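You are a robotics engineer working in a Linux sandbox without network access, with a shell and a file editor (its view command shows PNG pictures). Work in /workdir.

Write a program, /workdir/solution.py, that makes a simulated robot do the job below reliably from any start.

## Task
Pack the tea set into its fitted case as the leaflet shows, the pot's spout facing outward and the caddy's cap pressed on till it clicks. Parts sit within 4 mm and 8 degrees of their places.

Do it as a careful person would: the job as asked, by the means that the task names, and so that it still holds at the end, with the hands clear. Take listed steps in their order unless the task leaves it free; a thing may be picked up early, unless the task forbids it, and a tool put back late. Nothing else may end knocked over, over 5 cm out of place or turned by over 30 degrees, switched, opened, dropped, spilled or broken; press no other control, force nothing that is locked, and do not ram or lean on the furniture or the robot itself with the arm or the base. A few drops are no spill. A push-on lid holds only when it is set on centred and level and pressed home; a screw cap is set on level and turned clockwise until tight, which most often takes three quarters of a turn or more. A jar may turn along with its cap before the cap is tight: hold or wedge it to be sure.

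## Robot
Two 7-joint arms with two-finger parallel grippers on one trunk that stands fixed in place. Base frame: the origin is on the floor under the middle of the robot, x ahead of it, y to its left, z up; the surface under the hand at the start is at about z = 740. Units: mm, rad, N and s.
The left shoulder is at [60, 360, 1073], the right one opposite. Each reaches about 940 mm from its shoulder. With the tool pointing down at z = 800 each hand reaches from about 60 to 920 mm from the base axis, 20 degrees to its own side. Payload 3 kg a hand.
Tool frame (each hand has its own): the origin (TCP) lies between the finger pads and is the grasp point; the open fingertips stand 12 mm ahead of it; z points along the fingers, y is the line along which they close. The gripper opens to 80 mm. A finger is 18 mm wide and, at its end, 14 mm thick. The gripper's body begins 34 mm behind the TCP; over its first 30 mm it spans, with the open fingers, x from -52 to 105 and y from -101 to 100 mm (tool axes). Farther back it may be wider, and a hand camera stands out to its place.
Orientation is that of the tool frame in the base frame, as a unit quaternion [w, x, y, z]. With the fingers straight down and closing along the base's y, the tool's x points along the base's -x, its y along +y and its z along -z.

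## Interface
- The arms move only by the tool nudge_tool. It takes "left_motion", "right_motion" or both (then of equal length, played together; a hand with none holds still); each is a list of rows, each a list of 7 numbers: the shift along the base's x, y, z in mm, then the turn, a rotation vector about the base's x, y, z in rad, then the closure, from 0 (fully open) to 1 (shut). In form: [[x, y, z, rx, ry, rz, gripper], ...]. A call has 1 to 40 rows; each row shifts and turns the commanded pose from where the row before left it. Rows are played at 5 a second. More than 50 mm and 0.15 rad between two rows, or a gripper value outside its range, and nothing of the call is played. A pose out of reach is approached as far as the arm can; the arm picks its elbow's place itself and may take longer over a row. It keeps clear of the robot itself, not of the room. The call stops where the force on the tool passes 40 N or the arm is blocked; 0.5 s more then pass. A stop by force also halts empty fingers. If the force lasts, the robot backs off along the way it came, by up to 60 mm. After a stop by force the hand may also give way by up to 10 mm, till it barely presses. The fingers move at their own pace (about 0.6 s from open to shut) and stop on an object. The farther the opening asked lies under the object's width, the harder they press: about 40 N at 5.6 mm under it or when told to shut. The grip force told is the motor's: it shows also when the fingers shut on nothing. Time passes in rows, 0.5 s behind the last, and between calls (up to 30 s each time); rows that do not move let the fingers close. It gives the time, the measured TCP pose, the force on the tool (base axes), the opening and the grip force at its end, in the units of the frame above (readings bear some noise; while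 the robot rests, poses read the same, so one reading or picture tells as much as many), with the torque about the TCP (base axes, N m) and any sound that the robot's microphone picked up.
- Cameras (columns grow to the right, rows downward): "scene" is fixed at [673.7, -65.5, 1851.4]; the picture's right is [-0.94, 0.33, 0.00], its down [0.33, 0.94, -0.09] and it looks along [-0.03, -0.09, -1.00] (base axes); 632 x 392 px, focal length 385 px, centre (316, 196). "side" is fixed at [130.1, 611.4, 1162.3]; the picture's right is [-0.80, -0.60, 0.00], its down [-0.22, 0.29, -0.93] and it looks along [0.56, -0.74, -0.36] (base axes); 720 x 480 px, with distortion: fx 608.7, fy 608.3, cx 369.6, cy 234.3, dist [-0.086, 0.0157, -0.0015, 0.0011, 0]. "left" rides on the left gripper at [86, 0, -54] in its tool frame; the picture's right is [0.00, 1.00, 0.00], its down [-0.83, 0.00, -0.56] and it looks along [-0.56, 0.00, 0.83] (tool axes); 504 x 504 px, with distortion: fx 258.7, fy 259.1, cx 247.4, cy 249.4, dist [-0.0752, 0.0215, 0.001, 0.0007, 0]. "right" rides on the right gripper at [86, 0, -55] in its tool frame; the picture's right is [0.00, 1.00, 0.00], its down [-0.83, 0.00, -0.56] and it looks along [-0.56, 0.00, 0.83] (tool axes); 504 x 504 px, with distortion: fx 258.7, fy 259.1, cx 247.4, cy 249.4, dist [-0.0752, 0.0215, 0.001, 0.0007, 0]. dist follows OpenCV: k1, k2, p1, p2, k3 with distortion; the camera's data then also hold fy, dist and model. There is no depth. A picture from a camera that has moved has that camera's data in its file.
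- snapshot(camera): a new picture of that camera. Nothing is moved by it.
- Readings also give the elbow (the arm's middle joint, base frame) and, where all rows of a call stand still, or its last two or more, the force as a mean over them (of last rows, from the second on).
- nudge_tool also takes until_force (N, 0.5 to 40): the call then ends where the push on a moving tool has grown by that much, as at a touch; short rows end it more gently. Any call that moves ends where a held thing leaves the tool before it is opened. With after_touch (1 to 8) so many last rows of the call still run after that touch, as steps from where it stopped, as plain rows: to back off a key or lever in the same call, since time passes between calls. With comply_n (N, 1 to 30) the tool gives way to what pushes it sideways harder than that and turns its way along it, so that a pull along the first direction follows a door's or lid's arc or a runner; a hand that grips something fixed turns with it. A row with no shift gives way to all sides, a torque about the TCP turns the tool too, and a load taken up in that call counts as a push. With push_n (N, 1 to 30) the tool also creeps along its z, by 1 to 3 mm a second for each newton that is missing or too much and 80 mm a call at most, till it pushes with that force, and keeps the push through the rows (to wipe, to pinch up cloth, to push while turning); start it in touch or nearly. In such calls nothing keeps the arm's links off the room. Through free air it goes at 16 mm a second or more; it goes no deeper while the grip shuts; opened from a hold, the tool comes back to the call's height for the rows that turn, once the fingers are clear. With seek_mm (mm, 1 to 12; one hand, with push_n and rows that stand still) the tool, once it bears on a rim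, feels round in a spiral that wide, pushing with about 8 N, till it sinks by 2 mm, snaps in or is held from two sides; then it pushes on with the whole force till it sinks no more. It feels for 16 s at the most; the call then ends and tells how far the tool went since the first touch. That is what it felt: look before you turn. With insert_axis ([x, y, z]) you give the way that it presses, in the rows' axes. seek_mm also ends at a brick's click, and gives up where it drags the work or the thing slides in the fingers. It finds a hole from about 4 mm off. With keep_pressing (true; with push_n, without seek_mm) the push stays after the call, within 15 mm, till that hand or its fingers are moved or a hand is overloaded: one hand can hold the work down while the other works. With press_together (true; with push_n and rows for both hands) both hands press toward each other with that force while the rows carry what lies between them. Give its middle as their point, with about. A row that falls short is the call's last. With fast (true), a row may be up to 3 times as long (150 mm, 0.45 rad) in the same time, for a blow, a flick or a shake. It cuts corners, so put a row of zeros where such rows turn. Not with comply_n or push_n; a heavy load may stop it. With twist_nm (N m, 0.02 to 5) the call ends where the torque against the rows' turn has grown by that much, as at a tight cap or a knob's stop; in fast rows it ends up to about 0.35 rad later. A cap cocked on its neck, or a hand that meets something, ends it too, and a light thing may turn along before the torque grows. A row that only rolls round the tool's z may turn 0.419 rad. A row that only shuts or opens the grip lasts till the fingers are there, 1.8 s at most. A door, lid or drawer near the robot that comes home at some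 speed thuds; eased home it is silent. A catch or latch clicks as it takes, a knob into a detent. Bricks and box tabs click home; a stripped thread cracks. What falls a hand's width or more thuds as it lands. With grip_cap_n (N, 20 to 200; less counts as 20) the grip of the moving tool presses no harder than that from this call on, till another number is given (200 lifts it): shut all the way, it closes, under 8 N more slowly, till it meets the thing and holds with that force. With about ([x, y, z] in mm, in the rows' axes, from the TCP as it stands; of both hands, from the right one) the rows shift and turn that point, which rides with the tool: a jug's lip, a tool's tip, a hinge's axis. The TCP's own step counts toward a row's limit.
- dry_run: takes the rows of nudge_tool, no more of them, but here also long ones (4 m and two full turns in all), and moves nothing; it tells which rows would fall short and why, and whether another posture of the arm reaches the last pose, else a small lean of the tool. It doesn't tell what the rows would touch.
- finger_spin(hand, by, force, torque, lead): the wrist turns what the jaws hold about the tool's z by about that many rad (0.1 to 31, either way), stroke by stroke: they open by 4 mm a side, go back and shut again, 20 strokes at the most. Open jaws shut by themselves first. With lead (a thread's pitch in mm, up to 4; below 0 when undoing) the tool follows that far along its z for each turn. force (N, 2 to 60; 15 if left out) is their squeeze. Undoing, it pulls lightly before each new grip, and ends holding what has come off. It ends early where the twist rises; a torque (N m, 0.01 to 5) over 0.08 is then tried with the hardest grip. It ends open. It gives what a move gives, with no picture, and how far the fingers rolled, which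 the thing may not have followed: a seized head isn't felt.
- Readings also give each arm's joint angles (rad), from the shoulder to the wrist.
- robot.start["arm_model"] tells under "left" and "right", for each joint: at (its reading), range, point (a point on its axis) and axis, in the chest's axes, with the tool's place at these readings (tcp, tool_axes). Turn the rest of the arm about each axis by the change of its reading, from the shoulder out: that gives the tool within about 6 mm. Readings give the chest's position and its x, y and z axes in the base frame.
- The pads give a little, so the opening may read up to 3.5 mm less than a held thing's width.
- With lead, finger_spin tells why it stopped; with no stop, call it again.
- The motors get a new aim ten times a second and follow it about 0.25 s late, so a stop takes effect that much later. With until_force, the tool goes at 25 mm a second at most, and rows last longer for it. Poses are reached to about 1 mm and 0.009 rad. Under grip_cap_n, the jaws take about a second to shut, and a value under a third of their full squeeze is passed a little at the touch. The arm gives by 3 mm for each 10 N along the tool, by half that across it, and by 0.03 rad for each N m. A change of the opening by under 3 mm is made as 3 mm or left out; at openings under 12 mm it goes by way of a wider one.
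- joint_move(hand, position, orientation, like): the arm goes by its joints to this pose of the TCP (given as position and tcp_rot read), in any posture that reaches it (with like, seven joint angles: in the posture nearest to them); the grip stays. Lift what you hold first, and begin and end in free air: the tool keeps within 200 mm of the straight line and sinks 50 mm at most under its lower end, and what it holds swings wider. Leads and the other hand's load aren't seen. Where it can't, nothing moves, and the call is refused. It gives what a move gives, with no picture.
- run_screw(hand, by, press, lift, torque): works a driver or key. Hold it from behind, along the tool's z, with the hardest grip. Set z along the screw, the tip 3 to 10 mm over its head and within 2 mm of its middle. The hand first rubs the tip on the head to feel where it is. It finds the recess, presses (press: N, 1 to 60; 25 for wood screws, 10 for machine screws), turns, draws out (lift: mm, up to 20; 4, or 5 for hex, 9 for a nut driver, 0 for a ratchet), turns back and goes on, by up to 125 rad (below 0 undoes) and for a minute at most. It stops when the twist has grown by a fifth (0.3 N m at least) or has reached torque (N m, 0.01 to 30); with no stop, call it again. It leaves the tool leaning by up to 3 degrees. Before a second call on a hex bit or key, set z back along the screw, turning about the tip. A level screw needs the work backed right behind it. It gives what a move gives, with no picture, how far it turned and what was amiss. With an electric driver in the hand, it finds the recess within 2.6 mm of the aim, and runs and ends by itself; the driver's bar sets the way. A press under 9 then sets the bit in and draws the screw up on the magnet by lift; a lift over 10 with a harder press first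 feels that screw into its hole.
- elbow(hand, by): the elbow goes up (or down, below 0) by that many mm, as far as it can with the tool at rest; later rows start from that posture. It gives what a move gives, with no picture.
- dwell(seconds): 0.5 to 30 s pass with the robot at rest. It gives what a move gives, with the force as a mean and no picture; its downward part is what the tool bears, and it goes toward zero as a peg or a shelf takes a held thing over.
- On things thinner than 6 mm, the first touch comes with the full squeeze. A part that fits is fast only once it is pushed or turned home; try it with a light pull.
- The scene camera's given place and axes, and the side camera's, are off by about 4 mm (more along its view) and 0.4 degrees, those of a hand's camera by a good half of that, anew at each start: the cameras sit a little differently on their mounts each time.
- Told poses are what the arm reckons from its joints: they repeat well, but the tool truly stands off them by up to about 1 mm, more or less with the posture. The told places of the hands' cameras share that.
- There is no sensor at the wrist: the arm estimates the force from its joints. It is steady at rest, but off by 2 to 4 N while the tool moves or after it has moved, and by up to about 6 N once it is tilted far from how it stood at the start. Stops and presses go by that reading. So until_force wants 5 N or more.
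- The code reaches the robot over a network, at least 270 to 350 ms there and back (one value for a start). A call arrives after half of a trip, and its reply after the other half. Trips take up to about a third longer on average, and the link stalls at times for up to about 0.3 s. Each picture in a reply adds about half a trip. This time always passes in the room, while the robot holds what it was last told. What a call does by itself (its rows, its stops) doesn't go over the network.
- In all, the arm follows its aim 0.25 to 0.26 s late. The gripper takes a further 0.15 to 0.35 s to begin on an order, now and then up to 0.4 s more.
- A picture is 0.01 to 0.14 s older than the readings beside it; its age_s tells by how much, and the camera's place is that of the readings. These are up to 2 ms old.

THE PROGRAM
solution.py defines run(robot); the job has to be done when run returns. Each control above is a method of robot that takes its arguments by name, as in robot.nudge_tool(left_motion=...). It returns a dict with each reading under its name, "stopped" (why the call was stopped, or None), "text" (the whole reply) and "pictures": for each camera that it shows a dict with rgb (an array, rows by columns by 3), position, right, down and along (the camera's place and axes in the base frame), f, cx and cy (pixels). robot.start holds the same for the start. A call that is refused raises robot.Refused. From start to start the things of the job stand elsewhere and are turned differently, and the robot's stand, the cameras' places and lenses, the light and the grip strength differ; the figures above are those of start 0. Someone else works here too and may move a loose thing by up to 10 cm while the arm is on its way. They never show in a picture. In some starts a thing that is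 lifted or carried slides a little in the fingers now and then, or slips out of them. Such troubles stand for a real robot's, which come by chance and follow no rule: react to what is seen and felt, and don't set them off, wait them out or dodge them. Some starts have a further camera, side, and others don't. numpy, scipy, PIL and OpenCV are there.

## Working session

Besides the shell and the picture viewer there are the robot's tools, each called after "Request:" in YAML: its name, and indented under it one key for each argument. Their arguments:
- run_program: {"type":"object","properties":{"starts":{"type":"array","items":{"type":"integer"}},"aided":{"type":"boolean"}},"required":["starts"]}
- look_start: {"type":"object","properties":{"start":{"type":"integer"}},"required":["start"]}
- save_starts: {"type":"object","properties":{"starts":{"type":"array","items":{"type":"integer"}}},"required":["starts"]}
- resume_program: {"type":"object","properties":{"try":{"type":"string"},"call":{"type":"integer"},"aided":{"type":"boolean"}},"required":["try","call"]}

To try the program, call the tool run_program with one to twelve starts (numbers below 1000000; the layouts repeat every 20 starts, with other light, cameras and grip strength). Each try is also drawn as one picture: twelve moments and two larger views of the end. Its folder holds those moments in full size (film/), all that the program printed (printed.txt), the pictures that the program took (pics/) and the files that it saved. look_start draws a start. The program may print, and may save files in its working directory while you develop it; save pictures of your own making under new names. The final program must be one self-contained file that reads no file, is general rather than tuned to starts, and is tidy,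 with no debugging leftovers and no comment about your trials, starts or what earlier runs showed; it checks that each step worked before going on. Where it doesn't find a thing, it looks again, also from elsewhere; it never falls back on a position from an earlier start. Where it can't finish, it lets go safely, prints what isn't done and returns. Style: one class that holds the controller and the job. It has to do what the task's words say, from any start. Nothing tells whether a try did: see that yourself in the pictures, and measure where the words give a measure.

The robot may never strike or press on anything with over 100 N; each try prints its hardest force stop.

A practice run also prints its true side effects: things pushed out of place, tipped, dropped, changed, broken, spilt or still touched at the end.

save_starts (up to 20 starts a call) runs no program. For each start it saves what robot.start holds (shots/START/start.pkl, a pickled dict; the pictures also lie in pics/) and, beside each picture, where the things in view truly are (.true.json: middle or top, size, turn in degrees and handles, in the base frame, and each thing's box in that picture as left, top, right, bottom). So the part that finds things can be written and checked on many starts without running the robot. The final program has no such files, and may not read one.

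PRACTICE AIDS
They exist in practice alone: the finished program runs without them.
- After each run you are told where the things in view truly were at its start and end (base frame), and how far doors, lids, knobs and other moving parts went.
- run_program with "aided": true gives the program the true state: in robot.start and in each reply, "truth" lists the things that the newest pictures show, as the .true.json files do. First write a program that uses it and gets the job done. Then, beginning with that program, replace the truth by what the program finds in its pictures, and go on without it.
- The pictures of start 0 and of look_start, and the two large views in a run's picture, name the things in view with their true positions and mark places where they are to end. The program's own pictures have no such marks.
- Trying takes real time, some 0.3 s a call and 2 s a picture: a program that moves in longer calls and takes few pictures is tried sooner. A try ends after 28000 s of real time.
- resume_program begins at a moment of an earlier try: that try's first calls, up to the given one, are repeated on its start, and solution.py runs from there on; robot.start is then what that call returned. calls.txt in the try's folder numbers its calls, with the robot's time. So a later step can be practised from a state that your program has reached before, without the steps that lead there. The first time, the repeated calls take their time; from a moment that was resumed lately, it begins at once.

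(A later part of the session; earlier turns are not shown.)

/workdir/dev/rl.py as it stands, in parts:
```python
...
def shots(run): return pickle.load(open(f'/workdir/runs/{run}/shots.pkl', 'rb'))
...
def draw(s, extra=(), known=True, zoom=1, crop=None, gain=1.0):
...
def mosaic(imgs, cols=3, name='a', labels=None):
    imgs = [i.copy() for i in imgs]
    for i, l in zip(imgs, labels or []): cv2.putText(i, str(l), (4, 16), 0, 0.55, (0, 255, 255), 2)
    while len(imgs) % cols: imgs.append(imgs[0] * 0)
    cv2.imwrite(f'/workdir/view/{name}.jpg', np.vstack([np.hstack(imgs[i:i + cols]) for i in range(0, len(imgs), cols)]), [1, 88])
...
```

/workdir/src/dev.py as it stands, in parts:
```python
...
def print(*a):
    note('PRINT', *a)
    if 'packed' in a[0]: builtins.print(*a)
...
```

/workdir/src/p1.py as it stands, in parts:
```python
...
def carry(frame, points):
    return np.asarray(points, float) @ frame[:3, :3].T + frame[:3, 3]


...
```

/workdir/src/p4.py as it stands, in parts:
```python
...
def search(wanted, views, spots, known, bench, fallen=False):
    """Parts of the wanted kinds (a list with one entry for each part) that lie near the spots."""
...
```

Request:
resume_program:
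  try: "016_start14"
  call: 276
  aided: true

```text
start 14: the program ran to its end; ended at 490 s after 2 calls; force stops 0; side effects: ts cap is still touched; picture: runs/018_start14/film.png
truly, at the start (base frame, mm): small clay pot middle [660.0, 145.0, 775.0], turned -82.0 degrees; steel infuser middle [655.0, 242.0, 768.0], turned 122.0 degrees; clay pot lid middle [578.0, 100.0, 761.0], turned -90.0 degrees; pale green serving jug middle [665.0, -305.0, 778.0], turned -90.0 degrees; bamboo sieve middle [592.0, -511.0, 760.0], turned -9.0 degrees; blue tea caddy middle [670.0, -475.0, 779.0], turned -90.0 degrees; pale green tasting cup middle [575.0, 190.0, 767.0], turned -90.0 degrees; pale green tasting cup middle [546.0, 355.0, 759.0], turned 1.0 degrees; pale green tasting cup middle [580.0, -305.0, 767.0], turned -90.0 degrees; pale green tasting cup middle [585.0, -390.0, 767.0], turned -90.0 degrees; square bamboo saucer middle [495.0, 105.0, 753.0], turned -96.0 degrees; square bamboo saucer middle [490.0, 190.0, 753.0], turned -92.0 degrees; square bamboo saucer middle [347.0, 266.0, 744.0], turned 1.0 degrees; square bamboo saucer middle [495.0, -305.0, 753.0], turned -84.0 degrees; bamboo tongs middle [515.0, -431.0, 756.0], turned -90.0 degrees; bamboo pot brush middle [472.0, -430.0, 756.0], turned -90.0 degrees
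truly, at the end (base frame, mm): small clay pot middle [626.0, -26.0, 785.0], turned -90.0 degrees; steel infuser middle [627.0, -27.0, 800.0], turned 114.0 degrees; clay pot lid middle [628.0, -27.0, 824.0], turned -89.0 degrees; pale green serving jug middle [626.0, -127.0, 788.0], turned -90.0 degrees; bamboo sieve middle [632.0, -123.0, 824.0], turned -27.0 degrees; blue tea caddy middle [627.0, -199.0, 789.0], turned -91.0 degrees; pale green tasting cup middle [575.0, 190.0, 767.0], turned -90.0 degrees; pale green tasting cup middle [546.0, 355.0, 759.0], turned 1.0 degrees; pale green tasting cup middle [580.0, -305.0, 767.0], turned -90.0 degrees; pale green tasting cup middle [585.0, -390.0, 767.0], turned -90.0 degrees; square bamboo saucer middle [495.0, 105.0, 753.0], turned -96.0 degrees; square bamboo saucer middle [490.0, 190.0, 753.0], turned -92.0 degrees; square bamboo saucer middle [347.0, 266.0, 744.0], turned 1.0 degrees; square bamboo saucer middle [495.0, -305.0, 753.0], turned -84.0 degrees; bamboo tongs middle [515.0, -430.0, 756.0], turned -90.0 degrees; bamboo pot brush middle [472.0, -430.0, 756.0], turned -90.0 degrees
[('g jug', [626.0, -127.0, 788.0], 0, -90.0), ('sieve', [632.0, -123.0, 824.0], 33, -27.0)]
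start SNAP [627.2, -198.6, 821.6] [-7.3, -1.1, 18.7] S (632, -123, 824, 33, -27) J (626, -127, 788, 0, -90) C (627, -199, 789, 0, -91)
start SNAP [627.2, -198.6, 821.6] [-7.3, -1.1, 18.7] S (632, -123, 824, 33, -27) J (626, -127, 788, 0, -90) C (627, -199, 789, 0, -91)
```

Request:
resume_program:
  try: "016_start14"
  call: 275
  aided: true

```text
start 14: the program ran to its end; ended at 489 s after 2 calls; force stops 0; side effects: ts cap is still touched; picture: runs/019_start14/film.png
truly, at the start (base frame, mm): small clay pot middle [660.0, 145.0, 775.0], turned -82.0 degrees; steel infuser middle [655.0, 242.0, 768.0], turned 122.0 degrees; clay pot lid middle [578.0, 100.0, 761.0], turned -90.0 degrees; pale green serving jug middle [665.0, -305.0, 778.0], turned -90.0 degrees; bamboo sieve middle [592.0, -511.0, 760.0], turned -9.0 degrees; blue tea caddy middle [670.0, -475.0, 779.0], turned -90.0 degrees; pale green tasting cup middle [575.0, 190.0, 767.0], turned -90.0 degrees; pale green tasting cup middle [546.0, 355.0, 759.0], turned 1.0 degrees; pale green tasting cup middle [580.0, -305.0, 767.0], turned -90.0 degrees; pale green tasting cup middle [585.0, -390.0, 767.0], turned -90.0 degrees; square bamboo saucer middle [495.0, 105.0, 753.0], turned -96.0 degrees; square bamboo saucer middle [490.0, 190.0, 753.0], turned -92.0 degrees; square bamboo saucer middle [347.0, 266.0, 744.0], turned 1.0 degrees; square bamboo saucer middle [495.0, -305.0, 753.0], turned -84.0 degrees; bamboo tongs middle [515.0, -431.0, 756.0], turned -90.0 degrees; bamboo pot brush middle [472.0, -430.0, 756.0], turned -90.0 degrees
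truly, at the end (base frame, mm): small clay pot middle [626.0, -26.0, 785.0], turned -90.0 degrees; steel infuser middle [627.0, -27.0, 800.0], turned 114.0 degrees; clay pot lid middle [627.0, -27.0, 824.0], turned -89.0 degrees; pale green serving jug middle [626.0, -127.0, 788.0], turned -90.0 degrees; bamboo sieve middle [632.0, -123.0, 824.0], turned -27.0 degrees; blue tea caddy middle [627.0, -200.0, 789.0], turned -91.0 degrees; pale green tasting cup middle [575.0, 190.0, 767.0], turned -90.0 degrees; pale green tasting cup middle [546.0, 355.0, 759.0], turned 1.0 degrees; pale green tasting cup middle [580.0, -305.0, 767.0], turned -90.0 degrees; pale green tasting cup middle [585.0, -390.0, 767.0], turned -90.0 degrees; square bamboo saucer middle [495.0, 105.0, 753.0], turned -96.0 degrees; square bamboo saucer middle [490.0, 190.0, 753.0], turned -92.0 degrees; square bamboo saucer middle [347.0, 266.0, 744.0], turned 1.0 degrees; square bamboo saucer middle [495.0, -305.0, 753.0], turned -84.0 degrees; bamboo tongs middle [515.0, -430.0, 756.0], turned -90.0 degrees; bamboo pot brush middle [472.0, -430.0, 756.0], turned -90.0 degrees
[('g jug', [626.0, -127.0, 788.0], 0, -90.0), ('sieve', [627.0, -127.0, 815.0], 0, -9.0)]
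start  [627.4, -198.7, 822.5] [-6.5, -0.7, 19.4] S (627, -127, 815, 0, -9) J (626, -127, 788, 0, -90) C (627, -200, 789, 0, -91)
start  [627.4, -198.7, 822.5] [-6.5, -0.7, 19.4] S (632, -123, 824, 33, -27) J (626, -127, 788, 0, -90) C (627, -200, 789, 0, -91)
```

```bash
cd /workdir && cat > dev/press_head.py <<'EOF'
import numpy as np
def rows(*dz, g=1): return [[0, 0, d, 0, 0, 0, g] if np.isscalar(d) else [*d, 0, 0, 0, g] for d in dz]
LAST = [None]
def show(robot, tag, r, always=True):
    s = robot.snapshot(camera='right')
    T = {t['name'].split()[-1]: (*[int(x) for x in t['centre']], t['tilt'], int(t['yaw'])) for t in s['truth']}
    now = (T.get('sieve'), T.get('jug'), T.get('caddy'))
    if always or now != LAST[0]: print(tag, s.get('time_s'), 'SNAP' if 'snap' in r['text'] else '', r['right_position'], r['right_wrist_force'], 'S', now[0], 'J', now[1], 'C', now[2])
    LAST[0] = now
EOF
cat dev/press_head.py > solution.py; cat >> solution.py <<'EOF'
def hold(robot, tag, n):
    for k in range(n):
        r = robot.dwell(seconds=5); show(robot, tag, r, k in (0, n - 1))
def run(robot):
    r = robot.start; show(robot, 'start', r)
    r = robot.nudge_tool(right_motion=rows(-2, 0)); hold(robot, 'light', 8)
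    for k in range(6):
        r = robot.nudge_tool(right_motion=rows((0.15 * r['right_wrist_force'][0], 0.15 * r['right_wrist_force'][1], -1)))
    for k in range(3):
        r = robot.nudge_tool(right_motion=rows((0.15 * r['right_wrist_force'][0], 0.15 * r['right_wrist_force'][1], 0)))
    hold(robot, 'nulled', 12)
    r = robot.nudge_tool(right_motion=rows((1.5, 0, 0))); hold(robot, 'lateral', 12)
EOF
```

```text
(no output)
```

Request:
resume_program:
  try: "016_start14"
  call: 266
  aided: true

```text
start 14: the program ran to its end; ended at 689 s after 76 calls; force stops 0; side effects: ts cap is still touched; picture: runs/020_start14/film.png
truly, at the start (base frame, mm): small clay pot middle [660.0, 145.0, 775.0], turned -82.0 degrees; steel infuser middle [655.0, 242.0, 768.0], turned 122.0 degrees; clay pot lid middle [578.0, 100.0, 761.0], turned -90.0 degrees; pale green serving jug middle [665.0, -305.0, 778.0], turned -90.0 degrees; bamboo sieve middle [592.0, -511.0, 760.0], turned -9.0 degrees; blue tea caddy middle [670.0, -475.0, 779.0], turned -90.0 degrees; pale green tasting cup middle [575.0, 190.0, 767.0], turned -90.0 degrees; pale green tasting cup middle [546.0, 355.0, 759.0], turned 1.0 degrees; pale green tasting cup middle [580.0, -305.0, 767.0], turned -90.0 degrees; pale green tasting cup middle [585.0, -390.0, 767.0], turned -90.0 degrees; square bamboo saucer middle [495.0, 105.0, 753.0], turned -96.0 degrees; square bamboo saucer middle [490.0, 190.0, 753.0], turned -92.0 degrees; square bamboo saucer middle [347.0, 266.0, 744.0], turned 1.0 degrees; square bamboo saucer middle [495.0, -305.0, 753.0], turned -84.0 degrees; bamboo tongs middle [515.0, -431.0, 756.0], turned -90.0 degrees; bamboo pot brush middle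 [472.0, -430.0, 756.0], turned -90.0 degrees
truly, at the end (base frame, mm): small clay pot middle [627.0, -26.0, 785.0], turned -90.0 degrees; steel infuser middle [628.0, -26.0, 800.0], turned 114.0 degrees; clay pot lid middle [629.0, -27.0, 824.0], turned -89.0 degrees; pale green serving jug middle [627.0, -127.0, 788.0], turned -90.0 degrees; bamboo sieve middle [628.0, -127.0, 815.0], turned -9.0 degrees; blue tea caddy middle [628.0, -199.0, 789.0], turned -91.0 degrees; pale green tasting cup middle [575.0, 190.0, 767.0], turned -90.0 degrees; pale green tasting cup middle [546.0, 355.0, 759.0], turned 1.0 degrees; pale green tasting cup middle [581.0, -305.0, 767.0], turned -90.0 degrees; pale green tasting cup middle [586.0, -390.0, 767.0], turned -90.0 degrees; square bamboo saucer middle [495.0, 105.0, 753.0], turned -96.0 degrees; square bamboo saucer middle [490.0, 190.0, 753.0], turned -92.0 degrees; square bamboo saucer middle [347.0, 266.0, 744.0], turned 1.0 degrees; square bamboo saucer middle [496.0, -305.0, 753.0], turned -84.0 degrees; bamboo tongs middle [516.0, -431.0, 756.0], turned -90.0 degrees; bamboo pot brush middle [473.0, -430.0, 756.0], turned -90.0 degrees
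start None  [626.8, -199.3, 823.2] [0.3, -0.6, 1.0] S (626, -127, 815, 0, -9) J (625, -127, 788, 0, -90) C (626, -200, 789, 0, -91)
light None  [627.0, -199.0, 823.0] [-0.6, -0.6, 4.6] S (626, -127, 815, 0, -9) J (626, -127, 788, 0, -90) C (626, -200, 789, 0, -91)
light None  [627.1, -199.0, 823.0] [-0.3, -0.4, 4.3] S (627, -127, 815, 0, -9) J (626, -127, 788, 0, -90) C (626, -200, 789, 0, -91)
light None  [627.2, -199.0, 823.0] [0.1, -0.3, 4.3] S (627, -127, 815, 0, -9) J (626, -127, 788, 0, -90) C (627, -200, 789, 0, -91)
light None  [627.2, -199.0, 823.0] [0.3, -0.3, 4.2] S (627, -127, 815, 0, -9) J (626, -127, 788, 0, -90) C (627, -200, 789, 0, -91)
nulled None  [627.4, -198.9, 822.7] [-0.2, 0.1, 15.4] S (627, -127, 815, 0, -9) J (626, -127, 788, 0, -90) C (627, -200, 789, 0, -91)
nulled None  [627.6, -199.0, 822.7] [0.5, 0.0, 15.2] S (627, -127, 815, 0, -9) J (626, -127, 788, 0, -90) C (627, -200, 789, 0, -90)
nulled None  [627.7, -199.1, 822.7] [0.6, 0.0, 15.2] S (627, -127, 815, 0, -9) J (626, -127, 788, 0, -90) C (627, -200, 789, 0, -90)
lateral None  [628.1, -198.4, 822.5] [-2.5, -0.5, 15.5] S (627, -127, 815, 0, -9) J (626, -127, 788, 0, -90) C (627, -200, 789, 0, -91)
lateral None  [628.3, -198.3, 822.5] [-1.9, -0.2, 15.3] S (627, -127, 815, 0, -9) J (627, -127, 788, 0, -90) C (627, -200, 789, 0, -91)
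lateral None  [628.4, -198.3, 822.5] [-1.4, -0.1, 15.0] S (628, -127, 815, 0, -9) J (627, -127, 788, 0, -90) C (628, -199, 789, 0, -91)
lateral None  [628.8, -198.6, 822.6] [0.1, 0.1, 14.4] S (628, -127, 815, 0, -9) J (627, -127, 788, 0, -90) C (628, -199, 789, 0, -91)
```

```bash
cd /workdir && sed -n 180,192p runs/016_start17/calls.txt | cut -c1-170; cat dev/press_head.py > solution.py; cat >> solution.py <<'EOF'
def run(robot):
    r = robot.start
    print([(t['name'][-5:], t['centre'], t['tilt'], t['yaw']) for t in r.get('truth') or [] if t['name'].endswith(('jug', 'sieve'))])
    show(robot, 'start', r)
    r = robot.nudge_tool(right_motion=rows(0, g=1-(r['right_finger_gap']+4.5)/80), grip_cap_n=40); show(robot, 'open', r)
    g = 1 - r['right_finger_gap']/80
    r = robot.nudge_tool(right_motion=rows(0, g=g)); show(robot, 'open', r)
    for k in range(6):
        r = robot.nudge_tool(right_motion=rows(2, g=g)); show(robot, 'up', r)
EOF
```

```text
180 337.2 s snapshot
181 339.4 s nudge_tool
182 339.7 s snapshot
183 341.6 s nudge_tool
184 344.4 s nudge_tool
185 345.8 s nudge_tool
186 346.8 s nudge_tool
187 349.4 s nudge_tool
188 351.2 s nudge_tool
189 351.5 s snapshot
190 357.2 s nudge_tool
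191 357.5 s dry_run
192 361.5 s nudge_tool
```

Request:
resume_program:
  try: "016_start17"
  call: 184
  aided: true

```text
start 17: the program ran to its end; ended at 357 s after 17 calls; force stops 0; side effects: none; picture: runs/021_start17/film.png
truly, at the start (base frame, mm): small clay pot middle [687.0, 235.0, 775.0], turned -7.0 degrees; steel infuser middle [677.0, 320.0, 768.0], turned 124.0 degrees; clay pot lid middle [578.0, 200.0, 761.0], turned -90.0 degrees; pale green serving jug middle [680.0, -223.0, 778.0], turned 10.0 degrees; bamboo sieve middle [585.0, -375.0, 760.0], turned -90.0 degrees; blue tea caddy middle [695.0, -410.0, 779.0], turned 66.0 degrees; pale green tasting cup middle [575.0, 290.0, 767.0], turned -90.0 degrees; pale green tasting cup middle [595.0, 364.0, 767.0], turned 178.0 degrees; pale green tasting cup middle [580.0, -205.0, 767.0], turned -90.0 degrees; pale green tasting cup middle [571.0, -286.0, 767.0], turned -103.0 degrees; square bamboo saucer middle [495.0, 205.0, 753.0], turned -96.0 degrees; square bamboo saucer middle [490.0, 290.0, 753.0], turned -92.0 degrees; square bamboo saucer middle [426.0, 391.0, 749.0], turned 22.0 degrees; square bamboo saucer middle [495.0, -205.0, 753.0], turned -84.0 degrees; bamboo tongs middle [515.0, -331.0, 756.0], turned -90.0 degrees; bamboo pot brush middle [472.0, -330.0, 756.0], turned -90.0 degrees
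truly, at the end (base frame, mm): small clay pot middle [624.0, 74.0, 785.0], turned -90.0 degrees; steel infuser middle [677.0, 320.0, 768.0], turned 124.0 degrees; clay pot lid middle [578.0, 200.0, 761.0], turned -90.0 degrees; pale green serving jug middle [626.0, -27.0, 788.0], turned -91.0 degrees; bamboo sieve middle [626.0, -27.0, 815.0], turned -94.0 degrees; blue tea caddy middle [626.0, -101.0, 789.0], turned 53.0 degrees; pale green tasting cup middle [575.0, 290.0, 767.0], turned -90.0 degrees; pale green tasting cup middle [595.0, 364.0, 767.0], turned 178.0 degrees; pale green tasting cup middle [580.0, -205.0, 767.0], turned -90.0 degrees; pale green tasting cup middle [571.0, -286.0, 767.0], turned -103.0 degrees; square bamboo saucer middle [495.0, 205.0, 753.0], turned -96.0 degrees; square bamboo saucer middle [490.0, 290.0, 753.0], turned -92.0 degrees; square bamboo saucer middle [426.0, 391.0, 749.0], turned 22.0 degrees; square bamboo saucer middle [495.0, -205.0, 753.0], turned -84.0 degrees; bamboo tongs middle [515.0, -330.0, 756.0], turned -90.0 degrees; bamboo pot brush middle [472.0, -330.0, 756.0], turned -90.0 degrees
[('g jug', [626.0, -27.0, 788.0], 0, -90.0), ('sieve', [626.0, -27.0, 815.0], 0, -93.0)]
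start None  [626.1, -27.2, 827.0] [1.3, -2.1, 1.7] S (626, -27, 815, 0, -93) J (626, -27, 788, 0, -90) C (626, -101, 789, 0, 53)
open None  [625.8, -27.4, 825.6] [0.5, -0.5, 0.9] S (626, -27, 815, 0, -94) J (626, -27, 788, 0, -91) C (626, -101, 789, 0, 53)
open None  [625.8, -27.4, 825.6] [0.5, -0.6, 0.7] S (626, -27, 815, 0, -94) J (626, -27, 788, 0, -91) C (626, -101, 789, 0, 53)
up None  [626.1, -27.1, 827.5] [0.6, -1.8, -0.9] S (626, -27, 815, 0, -94) J (626, -27, 788, 0, -91) C (626, -101, 789, 0, 53)
up None  [625.8, -27.1, 829.7] [0.7, 0.0, -0.2] S (626, -27, 815, 0, -94) J (626, -27, 788, 0, -91) C (626, -101, 789, 0, 53)
up None  [625.9, -27.0, 831.4] [1.8, -0.9, -0.9] S (626, -27, 815, 0, -94) J (626, -27, 788, 0, -91) C (626, -101, 789, 0, 53)
up None  [626.0, -27.1, 833.5] [1.4, -1.3, 0.3] S (626, -27, 815, 0, -94) J (626, -27, 788, 0, -91) C (626, -101, 789, 0, 53)
up None  [625.9, -27.3, 835.7] [0.8, -1.6, 0.6] S (626, -27, 815, 0, -94) J (626, -27, 788, 0, -91) C (626, -101, 789, 0, 53)
up None  [626.0, -27.2, 837.4] [-0.6, 0.7, -0.1] S (626, -27, 815, 0, -94) J (626, -27, 788, 0, -91) C (626, -101, 789, 0, 53)
```

```bash
cd /workdir && cat dev/press_head.py > solution.py; cat >> solution.py <<'EOF'
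def run(robot):
    r = robot.start
    print([(t['name'][-5:], t['centre'], t['tilt'], t['yaw']) for t in r.get('truth') or [] if t['name'].endswith(('jug', 'sieve'))], r['right_finger_gap'])
    show(robot, 'start', r)
    show(robot, 'start', r)
EOF
```

```text
(no output)
```

Request:
resume_program:
  try: "016_start17"
  call: 186
  aided: true

```text
start 17: the program ran to its end; ended at 348 s after 2 calls; force stops 0; side effects: none; picture: runs/022_start17/film.png
truly, at the start (base frame, mm): small clay pot middle [687.0, 235.0, 775.0], turned -7.0 degrees; steel infuser middle [677.0, 320.0, 768.0], turned 124.0 degrees; clay pot lid middle [578.0, 200.0, 761.0], turned -90.0 degrees; pale green serving jug middle [680.0, -223.0, 778.0], turned 10.0 degrees; bamboo sieve middle [585.0, -375.0, 760.0], turned -90.0 degrees; blue tea caddy middle [695.0, -410.0, 779.0], turned 66.0 degrees; pale green tasting cup middle [575.0, 290.0, 767.0], turned -90.0 degrees; pale green tasting cup middle [595.0, 364.0, 767.0], turned 178.0 degrees; pale green tasting cup middle [580.0, -205.0, 767.0], turned -90.0 degrees; pale green tasting cup middle [571.0, -286.0, 767.0], turned -103.0 degrees; square bamboo saucer middle [495.0, 205.0, 753.0], turned -96.0 degrees; square bamboo saucer middle [490.0, 290.0, 753.0], turned -92.0 degrees; square bamboo saucer middle [426.0, 391.0, 749.0], turned 22.0 degrees; square bamboo saucer middle [495.0, -205.0, 753.0], turned -84.0 degrees; bamboo tongs middle [515.0, -331.0, 756.0], turned -90.0 degrees; bamboo pot brush middle [472.0, -330.0, 756.0], turned -90.0 degrees
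truly, at the end (base frame, mm): small clay pot middle [624.0, 74.0, 785.0], turned -90.0 degrees; steel infuser middle [677.0, 320.0, 768.0], turned 124.0 degrees; clay pot lid middle [578.0, 200.0, 761.0], turned -90.0 degrees; pale green serving jug middle [626.0, -27.0, 788.0], turned -114.0 degrees; bamboo sieve middle [625.0, -28.0, 815.0], turned -116.0 degrees; blue tea caddy middle [625.0, -100.0, 789.0], turned 53.0 degrees; pale green tasting cup middle [575.0, 290.0, 767.0], turned -90.0 degrees; pale green tasting cup middle [595.0, 364.0, 767.0], turned 178.0 degrees; pale green tasting cup middle [580.0, -205.0, 767.0], turned -90.0 degrees; pale green tasting cup middle [571.0, -286.0, 767.0], turned -103.0 degrees; square bamboo saucer middle [495.0, 205.0, 753.0], turned -96.0 degrees; square bamboo saucer middle [490.0, 290.0, 753.0], turned -92.0 degrees; square bamboo saucer middle [426.0, 391.0, 749.0], turned 22.0 degrees; square bamboo saucer middle [495.0, -205.0, 753.0], turned -84.0 degrees; bamboo tongs middle [515.0, -330.0, 756.0], turned -90.0 degrees; bamboo pot brush middle [472.0, -330.0, 756.0], turned -90.0 degrees
[('g jug', [626.0, -27.0, 788.0], 0, -114.0), ('sieve', [625.0, -28.0, 815.0], 0, -116.0)] 57.0
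start None  [625.9, -27.2, 825.5] [1.7, -1.2, 1.0] S (625, -28, 815, 0, -116) J (626, -27, 788, 0, -114) C (625, -100, 789, 0, 53)
start None  [625.9, -27.2, 825.5] [1.7, -1.2, 1.0] S (625, -28, 815, 0, -116) J (626, -27, 788, 0, -114) C (625, -100, 789, 0, 53)
```

```bash
cd /workdir && cat > /tmp/t.py <<'EOF'
import re, glob, collections
R = collections.defaultdict(list)
for f in glob.glob('/workdir/runs/01[36]_start*/log.txt'):
    kind = None
    for l in open(f):
        m = re.search(r'plan (\d+) (\w+) \w+ (direct|RELAY)', l)
        if m: kind = (int(m[1]), m[2]) if m[3] == 'direct' else None
        m = re.search(r'release \[(.*?)\] \[(.*?)\]', l)
        if m and kind: R[kind].append((float(m[1].split()[2]), float(m[2].split(',')[2])))
for k in sorted(R): print(k, ' '.join('%.1f/%.0f' % x for x in R[k]))
EOF
python3 /tmp/t.py
```

```text
(0, 'caddy') -0.4/-2 0.4/2 0.1/2 0.0/3 -0.1/-0 -0.6/0 -0.2/2 0.5/1 0.8/3 -0.0/0 -0.3/-0 0.1/5
(1, 'jug') 0.8/-0 1.5/2 1.1/4 1.3/3 1.3/-1 0.8/4 1.1/4 1.5/2 1.0/3 1.4/3 1.2/3 1.4/4
(2, 'pot') -19.7/2 -0.5/2 0.2/7 0.1/2 0.3/3 0.1/1 0.0/0 -0.0/2 0.3/3 0.3/-0 0.2/2 -0.3/1 1.0/6
(3, 'sieve') -0.2/0 0.9/1 1.0/7 1.0/0 1.1/4 0.9/2 1.0/4 1.1/3 0.9/3 1.0/4 0.9/4 1.4/2
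(4, 'infuser') -0.5/2 0.2/3 0.5/1 0.4/4 -0.0/3 0.3/1 0.9/5 1.0/1 -0.0/1 0.1/1 0.2/2 0.8/1
(5, 'lid') 0.4/5 1.0/5 0.8/3 0.7/2 2.1/5 0.3/2 1.1/4 0.5/7 0.7/3 0.6/1 0.5/3 1.3/6
(6, 'cap') -0.1/2 0.2/2 1.2/5 0.7/-2 0.7/2 0.1/-2 -0.3/1 0.6/3 -0.3/1 0.8/-0 -0.3/-0 0.6/6
(6, 'sieve') 1.1/3 1.0/1 1.0/5
(7, 'cup') 0.1/3 0.6/2 0.3/4 0.4/2 0.6/4 0.1/2 0.3/3 0.3/4 0.2/2 0.3/3 0.3/3 1.1/7
(8, 'cup') 0.5/4 0.4/4 0.4/5 0.1/1 0.2/4 -0.3/1 -0.3/1 0.5/2 -0.1/2 -0.3/3 0.0/1 0.2/3
(9, 'cup') 0.5/3 0.7/6 0.8/4 0.5/2 0.8/3 0.6/2 0.9/-1 1.0/1 1.1/2 0.9/4 0.5/-1 1.1/5
(10, 'cup') 0.5/2 0.3/2 0.2/3 0.9/4 1.2/1 0.0/1 -0.0/3 0.2/5 1.0/2 0.3/1 0.5/2 0.3/4
(11, 'saucer') 2.9/-0 4.3/-2 5.6/5 3.2/1 4.9/0 2.6/2 4.3/1 3.4/-0 4.4/0 4.7/0 5.3/-1 4.3/-0
(12, 'saucer') -0.5/4 0.1/6 -0.1/2 0.1/2 0.0/2 -0.2/4 0.3/2 -0.0/2 -0.3/2 -0.4/1 -0.1/2 0.2/5
(13, 'saucer') -0.7/2 -0.2/7 -0.3/2 0.4/3 0.0/1 -0.3/3 0.2/-0 -0.1/-0 -0.1/2 -0.5/2 0.0/5
(14, 'saucer') -0.4/2 -0.1/3 -0.2/5 0.2/1 -0.2/2 -0.2/1 -0.3/1 -0.8/3 -0.1/0 0.4/-1 0.2/4
(15, 'tongs') 4.5/-2 4.8/0 5.7/2 3.4/-1 3.6/0 6.2/1 2.3/-1 4.2/1 4.3/0 -35.9/-1 7.8/1 4.6/0
(16, 'brush') 3.3/-1 4.5/0 7.3/3 3.2/0 4.5/4 6.5/2 2.2/-1 4.4/1 4.0/-1 2.1/0 3.7/4
```

```bash
cd /workdir && awk '/plan 15 tongs/,/no longer/' runs/016_start1/log.txt | cut -c1-170 | head -70
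```

```text
 987.1 plan 15 tongs right RELAY [ 362.5 -183.9  740.5] c4.9 lean 20 20 tilt 0 0 w14 open 30 head 73 90 call 518
1000.0   study #140 True [ 366.6 -332.8  740.6] t0.0 y-107 s0.84 e0.87 | truth d[-0.4  0.2  1.1] t0 y-107.0
1000.0 plan 15 tongs right RELAY [ 362.5 -183.9  740.5] c4.9 lean 20 20 tilt 0 0 w14 open 30 head 73 90 call 525
1008.9   study #141 True [ 366.8 -332.8  740.3] t0.0 y-107 s0.74 e0.80 | truth d[-0.2  0.2  0.8] t0 y-107.0
1014.4   study #142 True [ 366.6 -333.3  741. ] t0.0 y-107 s0.62 e0.78 | truth d[-0.4 -0.3  1.5] t0 y-107.0
1016.4   gap 12.5
1024.3   load #143 [ 0.1 -0.  -0.2 -0.   0.   0.1] e0.75 gap 12.5 err [134.1 303.9   7.7   0.   -0.3   0.2]
1027.2    stop 539 right stopped in row 8 (right hand): the force on the tool changed by as much as was asked; the commanded pose now lies on the row's line, as far along
1029.7   release [-134.5 -301.5  -34.1    0.2   -0.1    0.2] [-0.3, 0.5, 0.1] call 539
1034.9 -- attempt at call 542
1034.9    dry right hand would fall short: row 6, 7 (row 6: joint 1 at its end (1 is at the shoulder); short by 22.0 mm and 0.0 rad; another posture of the arm reac
1041.6 plan 15 tongs left direct c6.2 lean 0 0 tilt 0 0 w14 open 30 head -90 -90 call 545
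1056.6   study #145 True [ 362.3 -182.6  741.1] t0.0 y-90 s0.80 e0.83 | truth d[-0.7  0.4  1.6] t0 y-90.0
1056.6 plan 15 tongs left direct c6.1 lean 0 0 tilt 0 0 w14 open 30 head -90 -90 call 552
1064.8   study #146 True [ 362.4 -182.5  741.3] t0.0 y-90 s0.69 e0.81 | truth d[-0.6  0.5  1.8] t0 y-90.0
1070.1   study #147 True [ 362.7 -182.6  741.1] t0.0 y-90 s0.67 e0.77 | truth d[-0.3  0.4  1.6] t0 y-90.0
1072.1   gap 12.5
1079.7   load #148 [ 0.2  0.3 -0.2 -0.  -0.1  0.1] e0.77 gap 12.5 err [ -0.3   0.9 -24.6   0.3  -0.1  -0.3]
1079.7   case #148 True [ 0.1 -0.2  0.  -0.   0.   0. ]
1082.2   load #149 [ 0.3  0.  -0.1 -0.  -0.1 -0. ] e0.76 gap 12.5 err [  0.8  -0.3 -16.6   0.3  -0.1   0.2]
1082.2   case #149 True [-0.1  0.   0.  -0.   0.   0. ]
1084.3   load #150 [ 0.2  0.  -0.1 -0.1 -0.1  0. ] e0.75 gap 12.5 err [ -0.3   0.2 -15.5   0.1  -0.3  -0.1]
1084.3   case #150 True [ 0.2  0.1 -0.  -0.   0.  -0. ]
1086.6    stop 569 left stopped in row 7 (left hand): the force on the tool changed by as much as was asked; the commanded pose now lies on the row's line, as far along a
1090.5   load #151 [-1.6  0.  -0.2 -0.3 -5.6 -0.1] e0.80 gap 12.5 err [ -0.3  -0.2 -15.9   5.8  -0.   -0.2]
1090.5   case #151 True [ 0.  0. -0. -0.  0.  0.]
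1092.6   load #152 [-0.1 -0.   0.1  0.   0.   0. ] e0.80 gap 12.5 err [  1.1   1.  -15.9   0.1   0.3   0.1]
1092.6   case #152 True [-0.1  0.   0.   0.   0.   0. ]
1094.7   load #153 [-0. -0. -0.  0. -0. -0.] e0.79 gap 12.5 err [ -0.1  -0.1 -16.    0.1  -0.5   0.1]
1094.7   case #153 True [-0. -0.  0.  0.  0.  0.]
1096.9    stop 577 left stopped in row 5 (left hand): the force on the tool changed by as much as was asked; the commanded pose now lies on the row's line, as far along a
1100.5   load #154 [-1.   0.   1.6  0.  -7.1 -0. ] e0.79 gap 12.5 err [  0.5  -1.8 -13.8   7.6  -0.2   0. ]
1100.5   case #154 True [ 0.2 -0.  -0.  -0.   0.   0. ]
1102.7   load #155 [ 0.  -0.   0.1 -0.  -0.   0. ] e0.81 gap 12.5 err [  0.8   0.2 -16.3  -0.1  -0.5  -0. ]
1102.7   case #155 True [-0.3 -0.1 -0.  -0.   0.  -0. ]
1105.2    stop 583 left stopped in row 6 (left hand): the force on the tool changed by as much as was asked; the commanded pose now lies on the row's line, as far along a
1108.8   load #156 [-0.5 -0.   1.7  0.1 -9.  -0.1] e0.81 gap 12.5 err [ -0.9  -3.6 -14.9   9.3  -0.1  -0.2]
1108.8   case #156 True [0.1 0.1 0.1 0.  0.  0. ]
1111.0   load #157 [-0.6 -0.   0.   0.1  0.   0. ] e0.80 gap 12.5 err [  0.6   0.3 -16.3  -0.   -0.2   0.1]
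1111.0   case #157 True [ 0.1  0.2 -0.  -0.   0.   0. ]
1113.0   load #158 [-0.3 -0.   0.   0.   0.   0. ] e0.80 gap 12.5 err [  0.9   1.  -15.5  -0.1  -0.2   0.1]
1113.0   case #158 True [-0.3 -0.2  0.1  0.   0.  -0. ]
1115.1   load #159 [-0.1  0.  -0.  -0.   0.   0. ] e0.81 gap 12.5 err [ -0.2   0.3 -16.2   0.6  -0.2   0.1]
1115.1   case #159 True [ 0.2 -0.1 -0.  -0.   0.   0. ]
1117.3    stop 593 left stopped in row 6 (left hand): the force on the tool changed by as much as was asked; the commanded pose now lies on the row's line, as far along a
1120.9   load #160 [-0.6 -0.1 -0.   0.1 -0.1 -0.6] e0.81 gap 12.5 err [  1.9   0.7 -15.6   0.1  -0.1  -0.5]
1120.9   case #160 True [-0.3  0.3  0.   0.   0.  -0. ]
1122.9   load #161 [-0.7 -0.  -0.1  0.1 -0.1  0. ] e0.80 gap 12.5 err [  1.    0.9 -16.1   0.2  -0.2   0.3]
1122.9   case #161 True [-0.1 -0.1 -0.1 -0.   0.  -0. ]
1124.9   load #162 [-0.4 -0.  -0.1  0.1 -0.1  0. ] e0.82 gap 12.5 err [  0.1   0.6 -16.5   0.3  -0.2   0.3]
1124.9   case #162 True [ 0.1 -0.2  0.1  0.  -0.  -0. ]
1127.2    stop 601 left stopped in row 7 (left hand): the force on the tool changed by as much as was asked; the commanded pose now lies on the row's line, as far along a
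1131.1   load #163 [-1.   0.1 -0.2  0.  -0.1  0.5] e0.81 gap 12.5 err [  0.4  -1.  -15.4   0.2  -0.3   0.7]
1131.1   case #163 True [ 0.1  0.3 -0.  -0.  -0.  -0. ]
1133.1   load #164 [-0.3  0.  -0.2  0.  -0.1  0. ] e0.81 gap 12.5 err [  0.2   1.  -15.9   0.4  -0.3  -0.1]
1133.1   case #164 True [-0.2 -0.2 -0.  -0.   0.   0. ]
1135.3    stop 607 left stopped in row 6 (left hand): the force on the tool changed by as much as was asked; the commanded pose now lies on the row's line, as far along a
1139.0 PRINT Setback: the tongs does not go into its place.
1139.0 -- attempt at call 608
1149.2   load #165 [-0.2 -0.  -0.1 -0.  -0.1  0.1] e0.73 gap 12.5 err [ 135.9 -129.6    9.3    0.3    0.1   -0.4]
1151.9    stop 615 left stopped in row 9 (left hand): the force on the tool changed by as much as was asked; the commanded pose now lies on the row's line, as far along a
1154.6   release [-134.9  129.7  -35.9   -0.     0.3    0.2] [-0.3, -3.6, -0.8] call 615
1160.0 plan 15 tongs left direct c6.7 lean 0 0 tilt 0 0 w14 open 30 head -90 -90 call 619
1170.4   study #167 True [361.2 247.5 741. ] t0.0 y-90 s0.75 e0.77 | truth d[-0.8 -0.5  1.5] t0 y-90.0
1170.4 plan 15 tongs left direct c6.7 lean 0 0 tilt 0 0 w14 open 30 head -90 -90 call 625
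1178.1   study #168 True [361.5 247.9 740.4] t0.0 y-90 s0.71 e0.75 | truth d[-0.5 -0.1  0.9] t0 y-90.0
1183.7   study #169 True [361.8 248.4 740.9] t0.0 y-90 s0.63 e0.74 | truth d[-0.2  0.4  1.4] t0 y-90.0
1185.7   gap 13.0
1193.2   load #170 [-0.   0.3 -0.2  0.  -0.2  0.2] e0.78 gap 13.0 err [ -0.5   0.  -27.2  -0.4  -0.    0.4]
1193.2   case #170 True [-0.  -0.2 -0.  -0.   0.   0. ]
```

```bash
cd /workdir && awk '/1[23][0-9][0-9]\.[0-9] plan 13 saucer/{f=1} f' runs/016_start14/log.txt | cut -c1-190 | head -32; cat > /tmp/t.py <<'EOF'
exec(open('/workdir/dev/rl.py').read())
S = shots('016_start14')
ii = [i for i, s in enumerate(S) if 1340 < s['t'] < 1385]
print(ii)
mosaic([draw(S[i], zoom=2, crop=((518, -16, 799), 110)) for i in (ii[0], ii[1], ii[-1])], 3)
EOF
python3 /tmp/t.py
```

```text
1305.5 plan 13 saucer right direct c4.0 lean 0 0 tilt 0 0 w50 open 66 head 88 -0 call 674
1310.8   study #176 True [489.7 190.3 748.9] t0.0 y-2 s0.86 e0.93 | truth d[-0.3  0.3 -0. ] t0 y-92.0
1310.8 plan 13 saucer right direct c4.1 lean 0 0 tilt 0 0 w50 open 66 head 88 -0 call 677
1317.8   study #177 True [489.7 190.5 748.9] t0.0 y-2 s0.85 e0.91 | truth d[-0.3  0.5 -0.1] t0 y-92.0
1323.1   study #178 True [489.7 190.7 748.8] t0.0 y-2 s0.66 e0.88 | truth d[-0.3  0.7 -0.2] t0 y-92.0
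1325.8   gap 49.0
1328.8    stop 687 right stopped in row 15 (right hand): the held thing left the tool; the commanded pose is now the measured one [534.3, -57.4, 840.8] [0.4, 0.3, 0.4] gap 0.0 []
1334.8 PRINT Setback: the saucer slipped out of the fingers.
1334.8 -- attempt at call 688
1347.5   case #179 True [-0.4  0.4  0.1  0.   0.   0. ]
1347.5   near [534.5 -57.2 829.9] #182 []
1347.5 refound [('saucer', '[519.6 -14.8 796.2] t34.7 y55', 0.8, '| truth d[-0.6  0.4  0.6] t35 y-125.0')] []
1347.5 PRINT Setback: the saucer can not be moved from where it seems to lie.
1347.5 -- attempt at call 700
1364.6   case #183 True [-0.1 -0.2  0.1 -0.   0.   0. ]
1364.6   near [517.4 -15.6 799.6] #186 []
1364.6 refound [('saucer', '[519.5 -14.8 796.2] t34.8 y55', 0.76, '| truth d[-0.7  0.4  0.6] t35 y-125.0')] []
1372.1 plan 13 saucer left RELAY [363.4  26.8 749.4] c12.8 lean 20 11 tilt 35 17 w64 open 80 head -10 -45 call 714
1382.0   study #188 True [520.1 -15.5 796.4] t34.8 y55 s0.86 e0.90 | truth d[-0.1 -0.3  0.8] t35 y-125.0
1382.0 PRINT Setback: the left hand has no way to move the saucer.
1382.0 -- attempt at call 719
1382.0 PRINT Setback: the saucer can not be moved from where it seems to lie.
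1382.0 -- attempt at call 719
1406.1   case #189 True [ 0.   0.  -0.1  0.  -0.  -0. ]
1406.1   near [517.9 -16.3 799.8] #192 []
1406.1 refound [('saucer', '[519.6 -14.8 796. ] t34.7 y55', 0.75, '| truth d[-0.6  0.4  0.3] t35 y-125.0')] []
1413.8 plan 13 saucer left RELAY [363.4  26.8 749.4] c12.9 lean 20 11 tilt 35 17 w64 open 80 head -10 -45 call 734
1423.6   study #194 True [520.1 -15.5 796.3] t34.8 y55 s0.88 e0.92 | truth d[-0.  -0.3  0.6] t35 y-125.0
1423.6 PRINT Setback: the left hand has no way to move the saucer.
1423.6 -- attempt at call 739
1423.6 PRINT Setback: the saucer can not be moved from where it seems to lie.
1423.6 -- attempt at call 739
[180, 181, 182, 183, 184, 185, 186, 187, 188]
```

View /workdir/view/a.jpg

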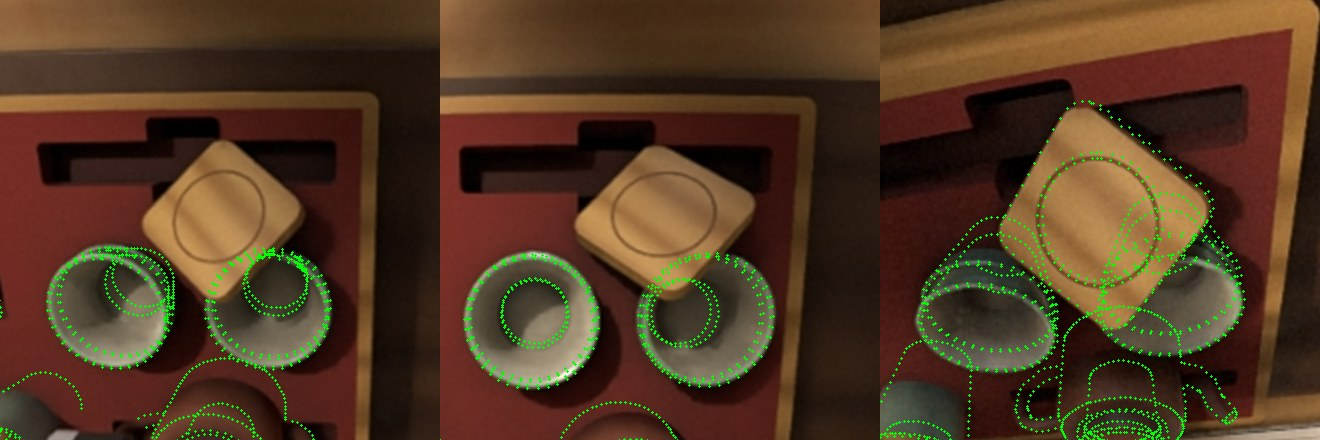

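```bash
cd /workdir && tail -14 runs/016_start10/log.txt | cut -c1-170; echo; grep -E "inplace|release" runs/016_start1/log.txt | awk '$1>1190' | grep -E " 15 |release" | head -8 | cut -c1-170; echo;  awk '/plan 16 brush/,/no longer/' runs/016_start4/log.txt | cut -c1-170 | head -24; awk '/plan 16 brush/,/not sit/' runs/016_start7/log.txt | cut -c1-170 | head -18
```

```text
1407.3   release [-0.1  0.3  3.2 -0.1 -0.3  0.2] [1.7, -1.2, 0.5] call 756
1424.5   case #197 True [ 0.1 -0.2 -0.   0.   0.   0. ]
1424.5   inplace #197 16 True True e0.83 c0.70 s0.78 mm593 [-76.7 -70.2 -10.9] t0.9 y-89
1424.5 PACKED 17 brush [-76.7 -70.2 -10.9] t0.9 y-89 | truth d[ 0.4 -1.2  0.9] t0 y-90.0 cpu 149
1424.5 -- attempt at call 767
1446.3   case #200 True [-0.1 -0.5  0.5  0.   0.   0. ]
1446.3   inplace #200 3 True True e0.36 c0.34 s0.19 mm899 [ 50.3 -29.8  17.9] t6.8 y-0
1446.3   inplace #203 5 True True e0.62 c0.85 s0.60 mm482 [53.  71.7 26.1] t0.4 y-0
1446.3   inplace #203 9 True True e0.74 c0.86 s0.73 mm697 [-18.7 100.4 -17. ] t0.5 y-0
1446.3   inplace #202 10 True True e0.76 c0.85 s0.74 mm806 [-19.7  34.9 -17. ] t1.5 y-150
1446.3   inplace #200 14 True True e0.81 c0.87 s0.79 mm882 [-20.1 -68.6  -3.5] t0.9 y179
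1446.3   inplace #202 15 True True e0.78 c0.91 s0.77 mm1208 [-76.9  68.7  -9.8] t0.8 y-90
1446.3   inplace #200 16 True True e0.75 c0.72 s0.71 mm505 [-76.8 -69.6 -11.1] t2.5 y-89
1451.2 PRINT The tea set is packed.

1217.8   release [ 0.  -0.6  7.8 -0.1  0.1 -0.4] [-0.9, -1.0, 0.7] call 655
1235.3   inplace #178 15 True False e0.61 c0.81 s0.61 mm1365 [-77.   66.6  -8.3] t3.5 y-90
1247.2   inplace #181 15 True True e0.52 c0.70 s0.48 mm805 [-76.6  65.7 -10.1] t5.2 y-90
1299.7   release [ 0.3 -0.1  2.1  0.3 -0.  -0. ] [-0.3, 0.2, 0.2] call 703
1339.6   inplace #197 15 True False e0.80 c0.87 s0.79 mm1321 [-76.9  66.   -5.1] t5.7 y-90
1350.8   inplace #199 15 True True e0.52 c0.75 s0.51 mm812 [-76.6  65.9  -9.7] t5.3 y-90
1378.0   inplace #203 15 True False e0.78 c0.90 s0.77 mm1289 [-77.   66.6  -4.7] t5.3 y-90
1389.2   inplace #205 15 True True e0.52 c0.72 s0.50 mm809 [-76.6  66.   -9.8] t5.2 y-90

1099.4 plan 16 brush right direct c6.2 lean 0 0 tilt 0 0 w14 open 30 head 90 89 call 607
1110.6   study #167 True [ 520.4 -429.3  747.7] t0.0 y-90 s0.72 e0.76 | truth d[-1.6  0.7 -0.8] t0 y-90.0
1110.6 plan 16 brush right direct c6.3 lean 0 0 tilt 0 0 w14 open 30 head 90 89 call 614
1118.1   study #168 True [ 520.5 -429.3  747.9] t0.0 y-90 s0.70 e0.74 | truth d[-1.5  0.7 -0.6] t0 y-90.0
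1123.4   study #169 True [ 520.7 -430.7  750.4] t0.0 y-90 s0.73 e0.78 | truth d[-1.3 -0.7  1.9] t0 y-90.0
1125.5   gap 13.2
1132.5   load #170 [ 7.2  1.   1.1  0.8 12.7 -0.7] e0.67 gap 13.2 err [  1.5   4.4 -26.2  12.1   0.4  -0.9]
1132.5   case #170 True [ 1.3 -0.9  0.2 -0.   0.   0.2]
1135.1   load #171 [ 0.1  0.1  0.   0.  -0.1 -0.1] e0.68 gap 13.2 err [  0.    0.2 -15.9  -0.    0.3   0.1]
1135.1   case #171 True [-0.1 -0.1 -0.3  0.   0.   0. ]
1137.2    stop 629 right stopped in row 7 (right hand): the force on the tool changed by as much as was asked; the commanded pose now lies on the row's line, as far along
1139.3   release [ 0.2  0.4  7.3 -0.3  0.3  0.3] [-0.1, -1.2, 2.9] call 629
1156.0   case #172 True [-0.6  0.8 -0.3  0.  -0.   0.1]
1156.0   inplace #172 16 True False e0.62 c0.77 s0.60 mm615 [-76.2 -70.4  -8. ] t2.7 y-91
1156.0 PRINT Setback: the brush does not sit right.
1156.0 -- attempt at call 640
1156.0 PRINT Setback: the brush can not be moved from where it seems to lie.
1156.0 -- attempt at call 640
1167.4   case #175 True [ 0.   1.4  0.  -0.  -0.  -0.1]
1167.4   inplace #175 16 True True e0.44 c0.80 s0.42 mm369 [-74.5 -69.4 -11.4] t1.0 y-90
1167.4 PACKED 17 brush [-74.5 -69.4 -11.4] t1.0 y-90 | truth d[-1.1 -3.6 -4.2] t7 y-91.0 cpu 98
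1167.4 refound [] []
1167.4 -- attempt at call 647
1185.1   case #177 True [-0.8  0.9  0.1  0.  -0.   0.2]
1147.9 plan 16 brush right direct c6.2 lean 0 0 tilt 0 0 w14 open 30 head 90 90 call 603
1159.5   study #165 True [ 471.9 -380.   747. ] t0.0 y-90 s0.84 e0.88 | truth d[-0.1 -0.  -1.5] t0 y-90.0
1159.5 plan 16 brush right direct c6.2 lean 0 0 tilt 0 0 w14 open 30 head 90 90 call 610
1167.7   study #166 True [ 471.8 -380.1  747.3] t0.0 y-90 s0.77 e0.82 | truth d[-0.2 -0.1 -1.2] t0 y-90.0
1173.1   study #167 True [ 471.8 -380.   746.9] t0.0 y-90 s0.71 e0.76 | truth d[-0.2 -0.  -1.6] t0 y-90.0
1175.1   gap 13.1
1182.2   load #168 [ 0.4 -0.1  0.2 -0.  -0.1  0.1] e0.73 gap 13.1 err [  0.4   0.5 -25.3  -0.3   0.   -0. ]
1182.2   case #168 True [-0.2 -0.1 -0.1  0.   0.   0. ]
1184.9   load #169 [ 1.   0.  -0.3 -0.  -0.1 -0.1] e0.74 gap 13.1 err [  0.    0.8 -16.6   0.2   0.   -0.1]
1184.9   case #169 True [ 0.3  0.4 -0.  -0.   0.  -0. ]
1186.9   load #170 [ 0.4  0.  -0.3 -0.  -0.  -0.1] e0.76 gap 13.1 err [  0.5   0.9 -15.7   0.1   0.   -0.2]
1186.9   case #170 True [-0.1 -0.4 -0.  -0.   0.  -0. ]
1189.2    stop 627 right stopped in row 3 (right hand): the force on the tool changed by as much as was asked; the commanded pose now lies on the row's line, as far along
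1192.1   load #171 [ 0.2 -0.  -0.2 -0.  -0.1  0.1] e0.73 gap 13.1 err [ -0.1  -0.3 -15.8   0.1  -0.4   0.4]
1192.1   case #171 True [ 0.1  0.4 -0.1 -0.   0.   0. ]
1194.4    stop 631 right stopped in row 7 (right hand): the force on the tool changed by as much as was asked; the commanded pose now lies on the row's line, as far along
1196.7   release [ 0.6 -0.5  6.5  0.3 -0.1  0.2] [0.1, -0.9, 2.4] call 631
1214.1   case #172 True [ 0.1 -0.3  0.2  0.   0.  -0. ]
```

```bash
cd /workdir && cat > /tmp/t.py <<'EOF'
exec(open('/workdir/dev/rl.py').read())
ims = []
for run, kind in (('016_start1', 'tongs'), ('016_start4', 'brush')):
    S = shots(run)
    ii = [i for i, s in enumerate(S) if s['load'] and s['load'][0] == kind]
    s = S[ii[3] if kind == 'tongs' else ii[-1]]
    c = carry(s['tool'] @ s['load'][1], SHAPES[kind].middle)
    ims.append(draw(s, zoom=1.3, known=False)); ims.append(draw(s, zoom=1.3, known=False, extra=[(kind, s['tool'] @ s['load'][1]), (CASE, s['bench']['case'])]))
mosaic([i[:, 160:500] for i in ims], 4)
EOF
python3 /tmp/t.py
```

```text
(no output)
```

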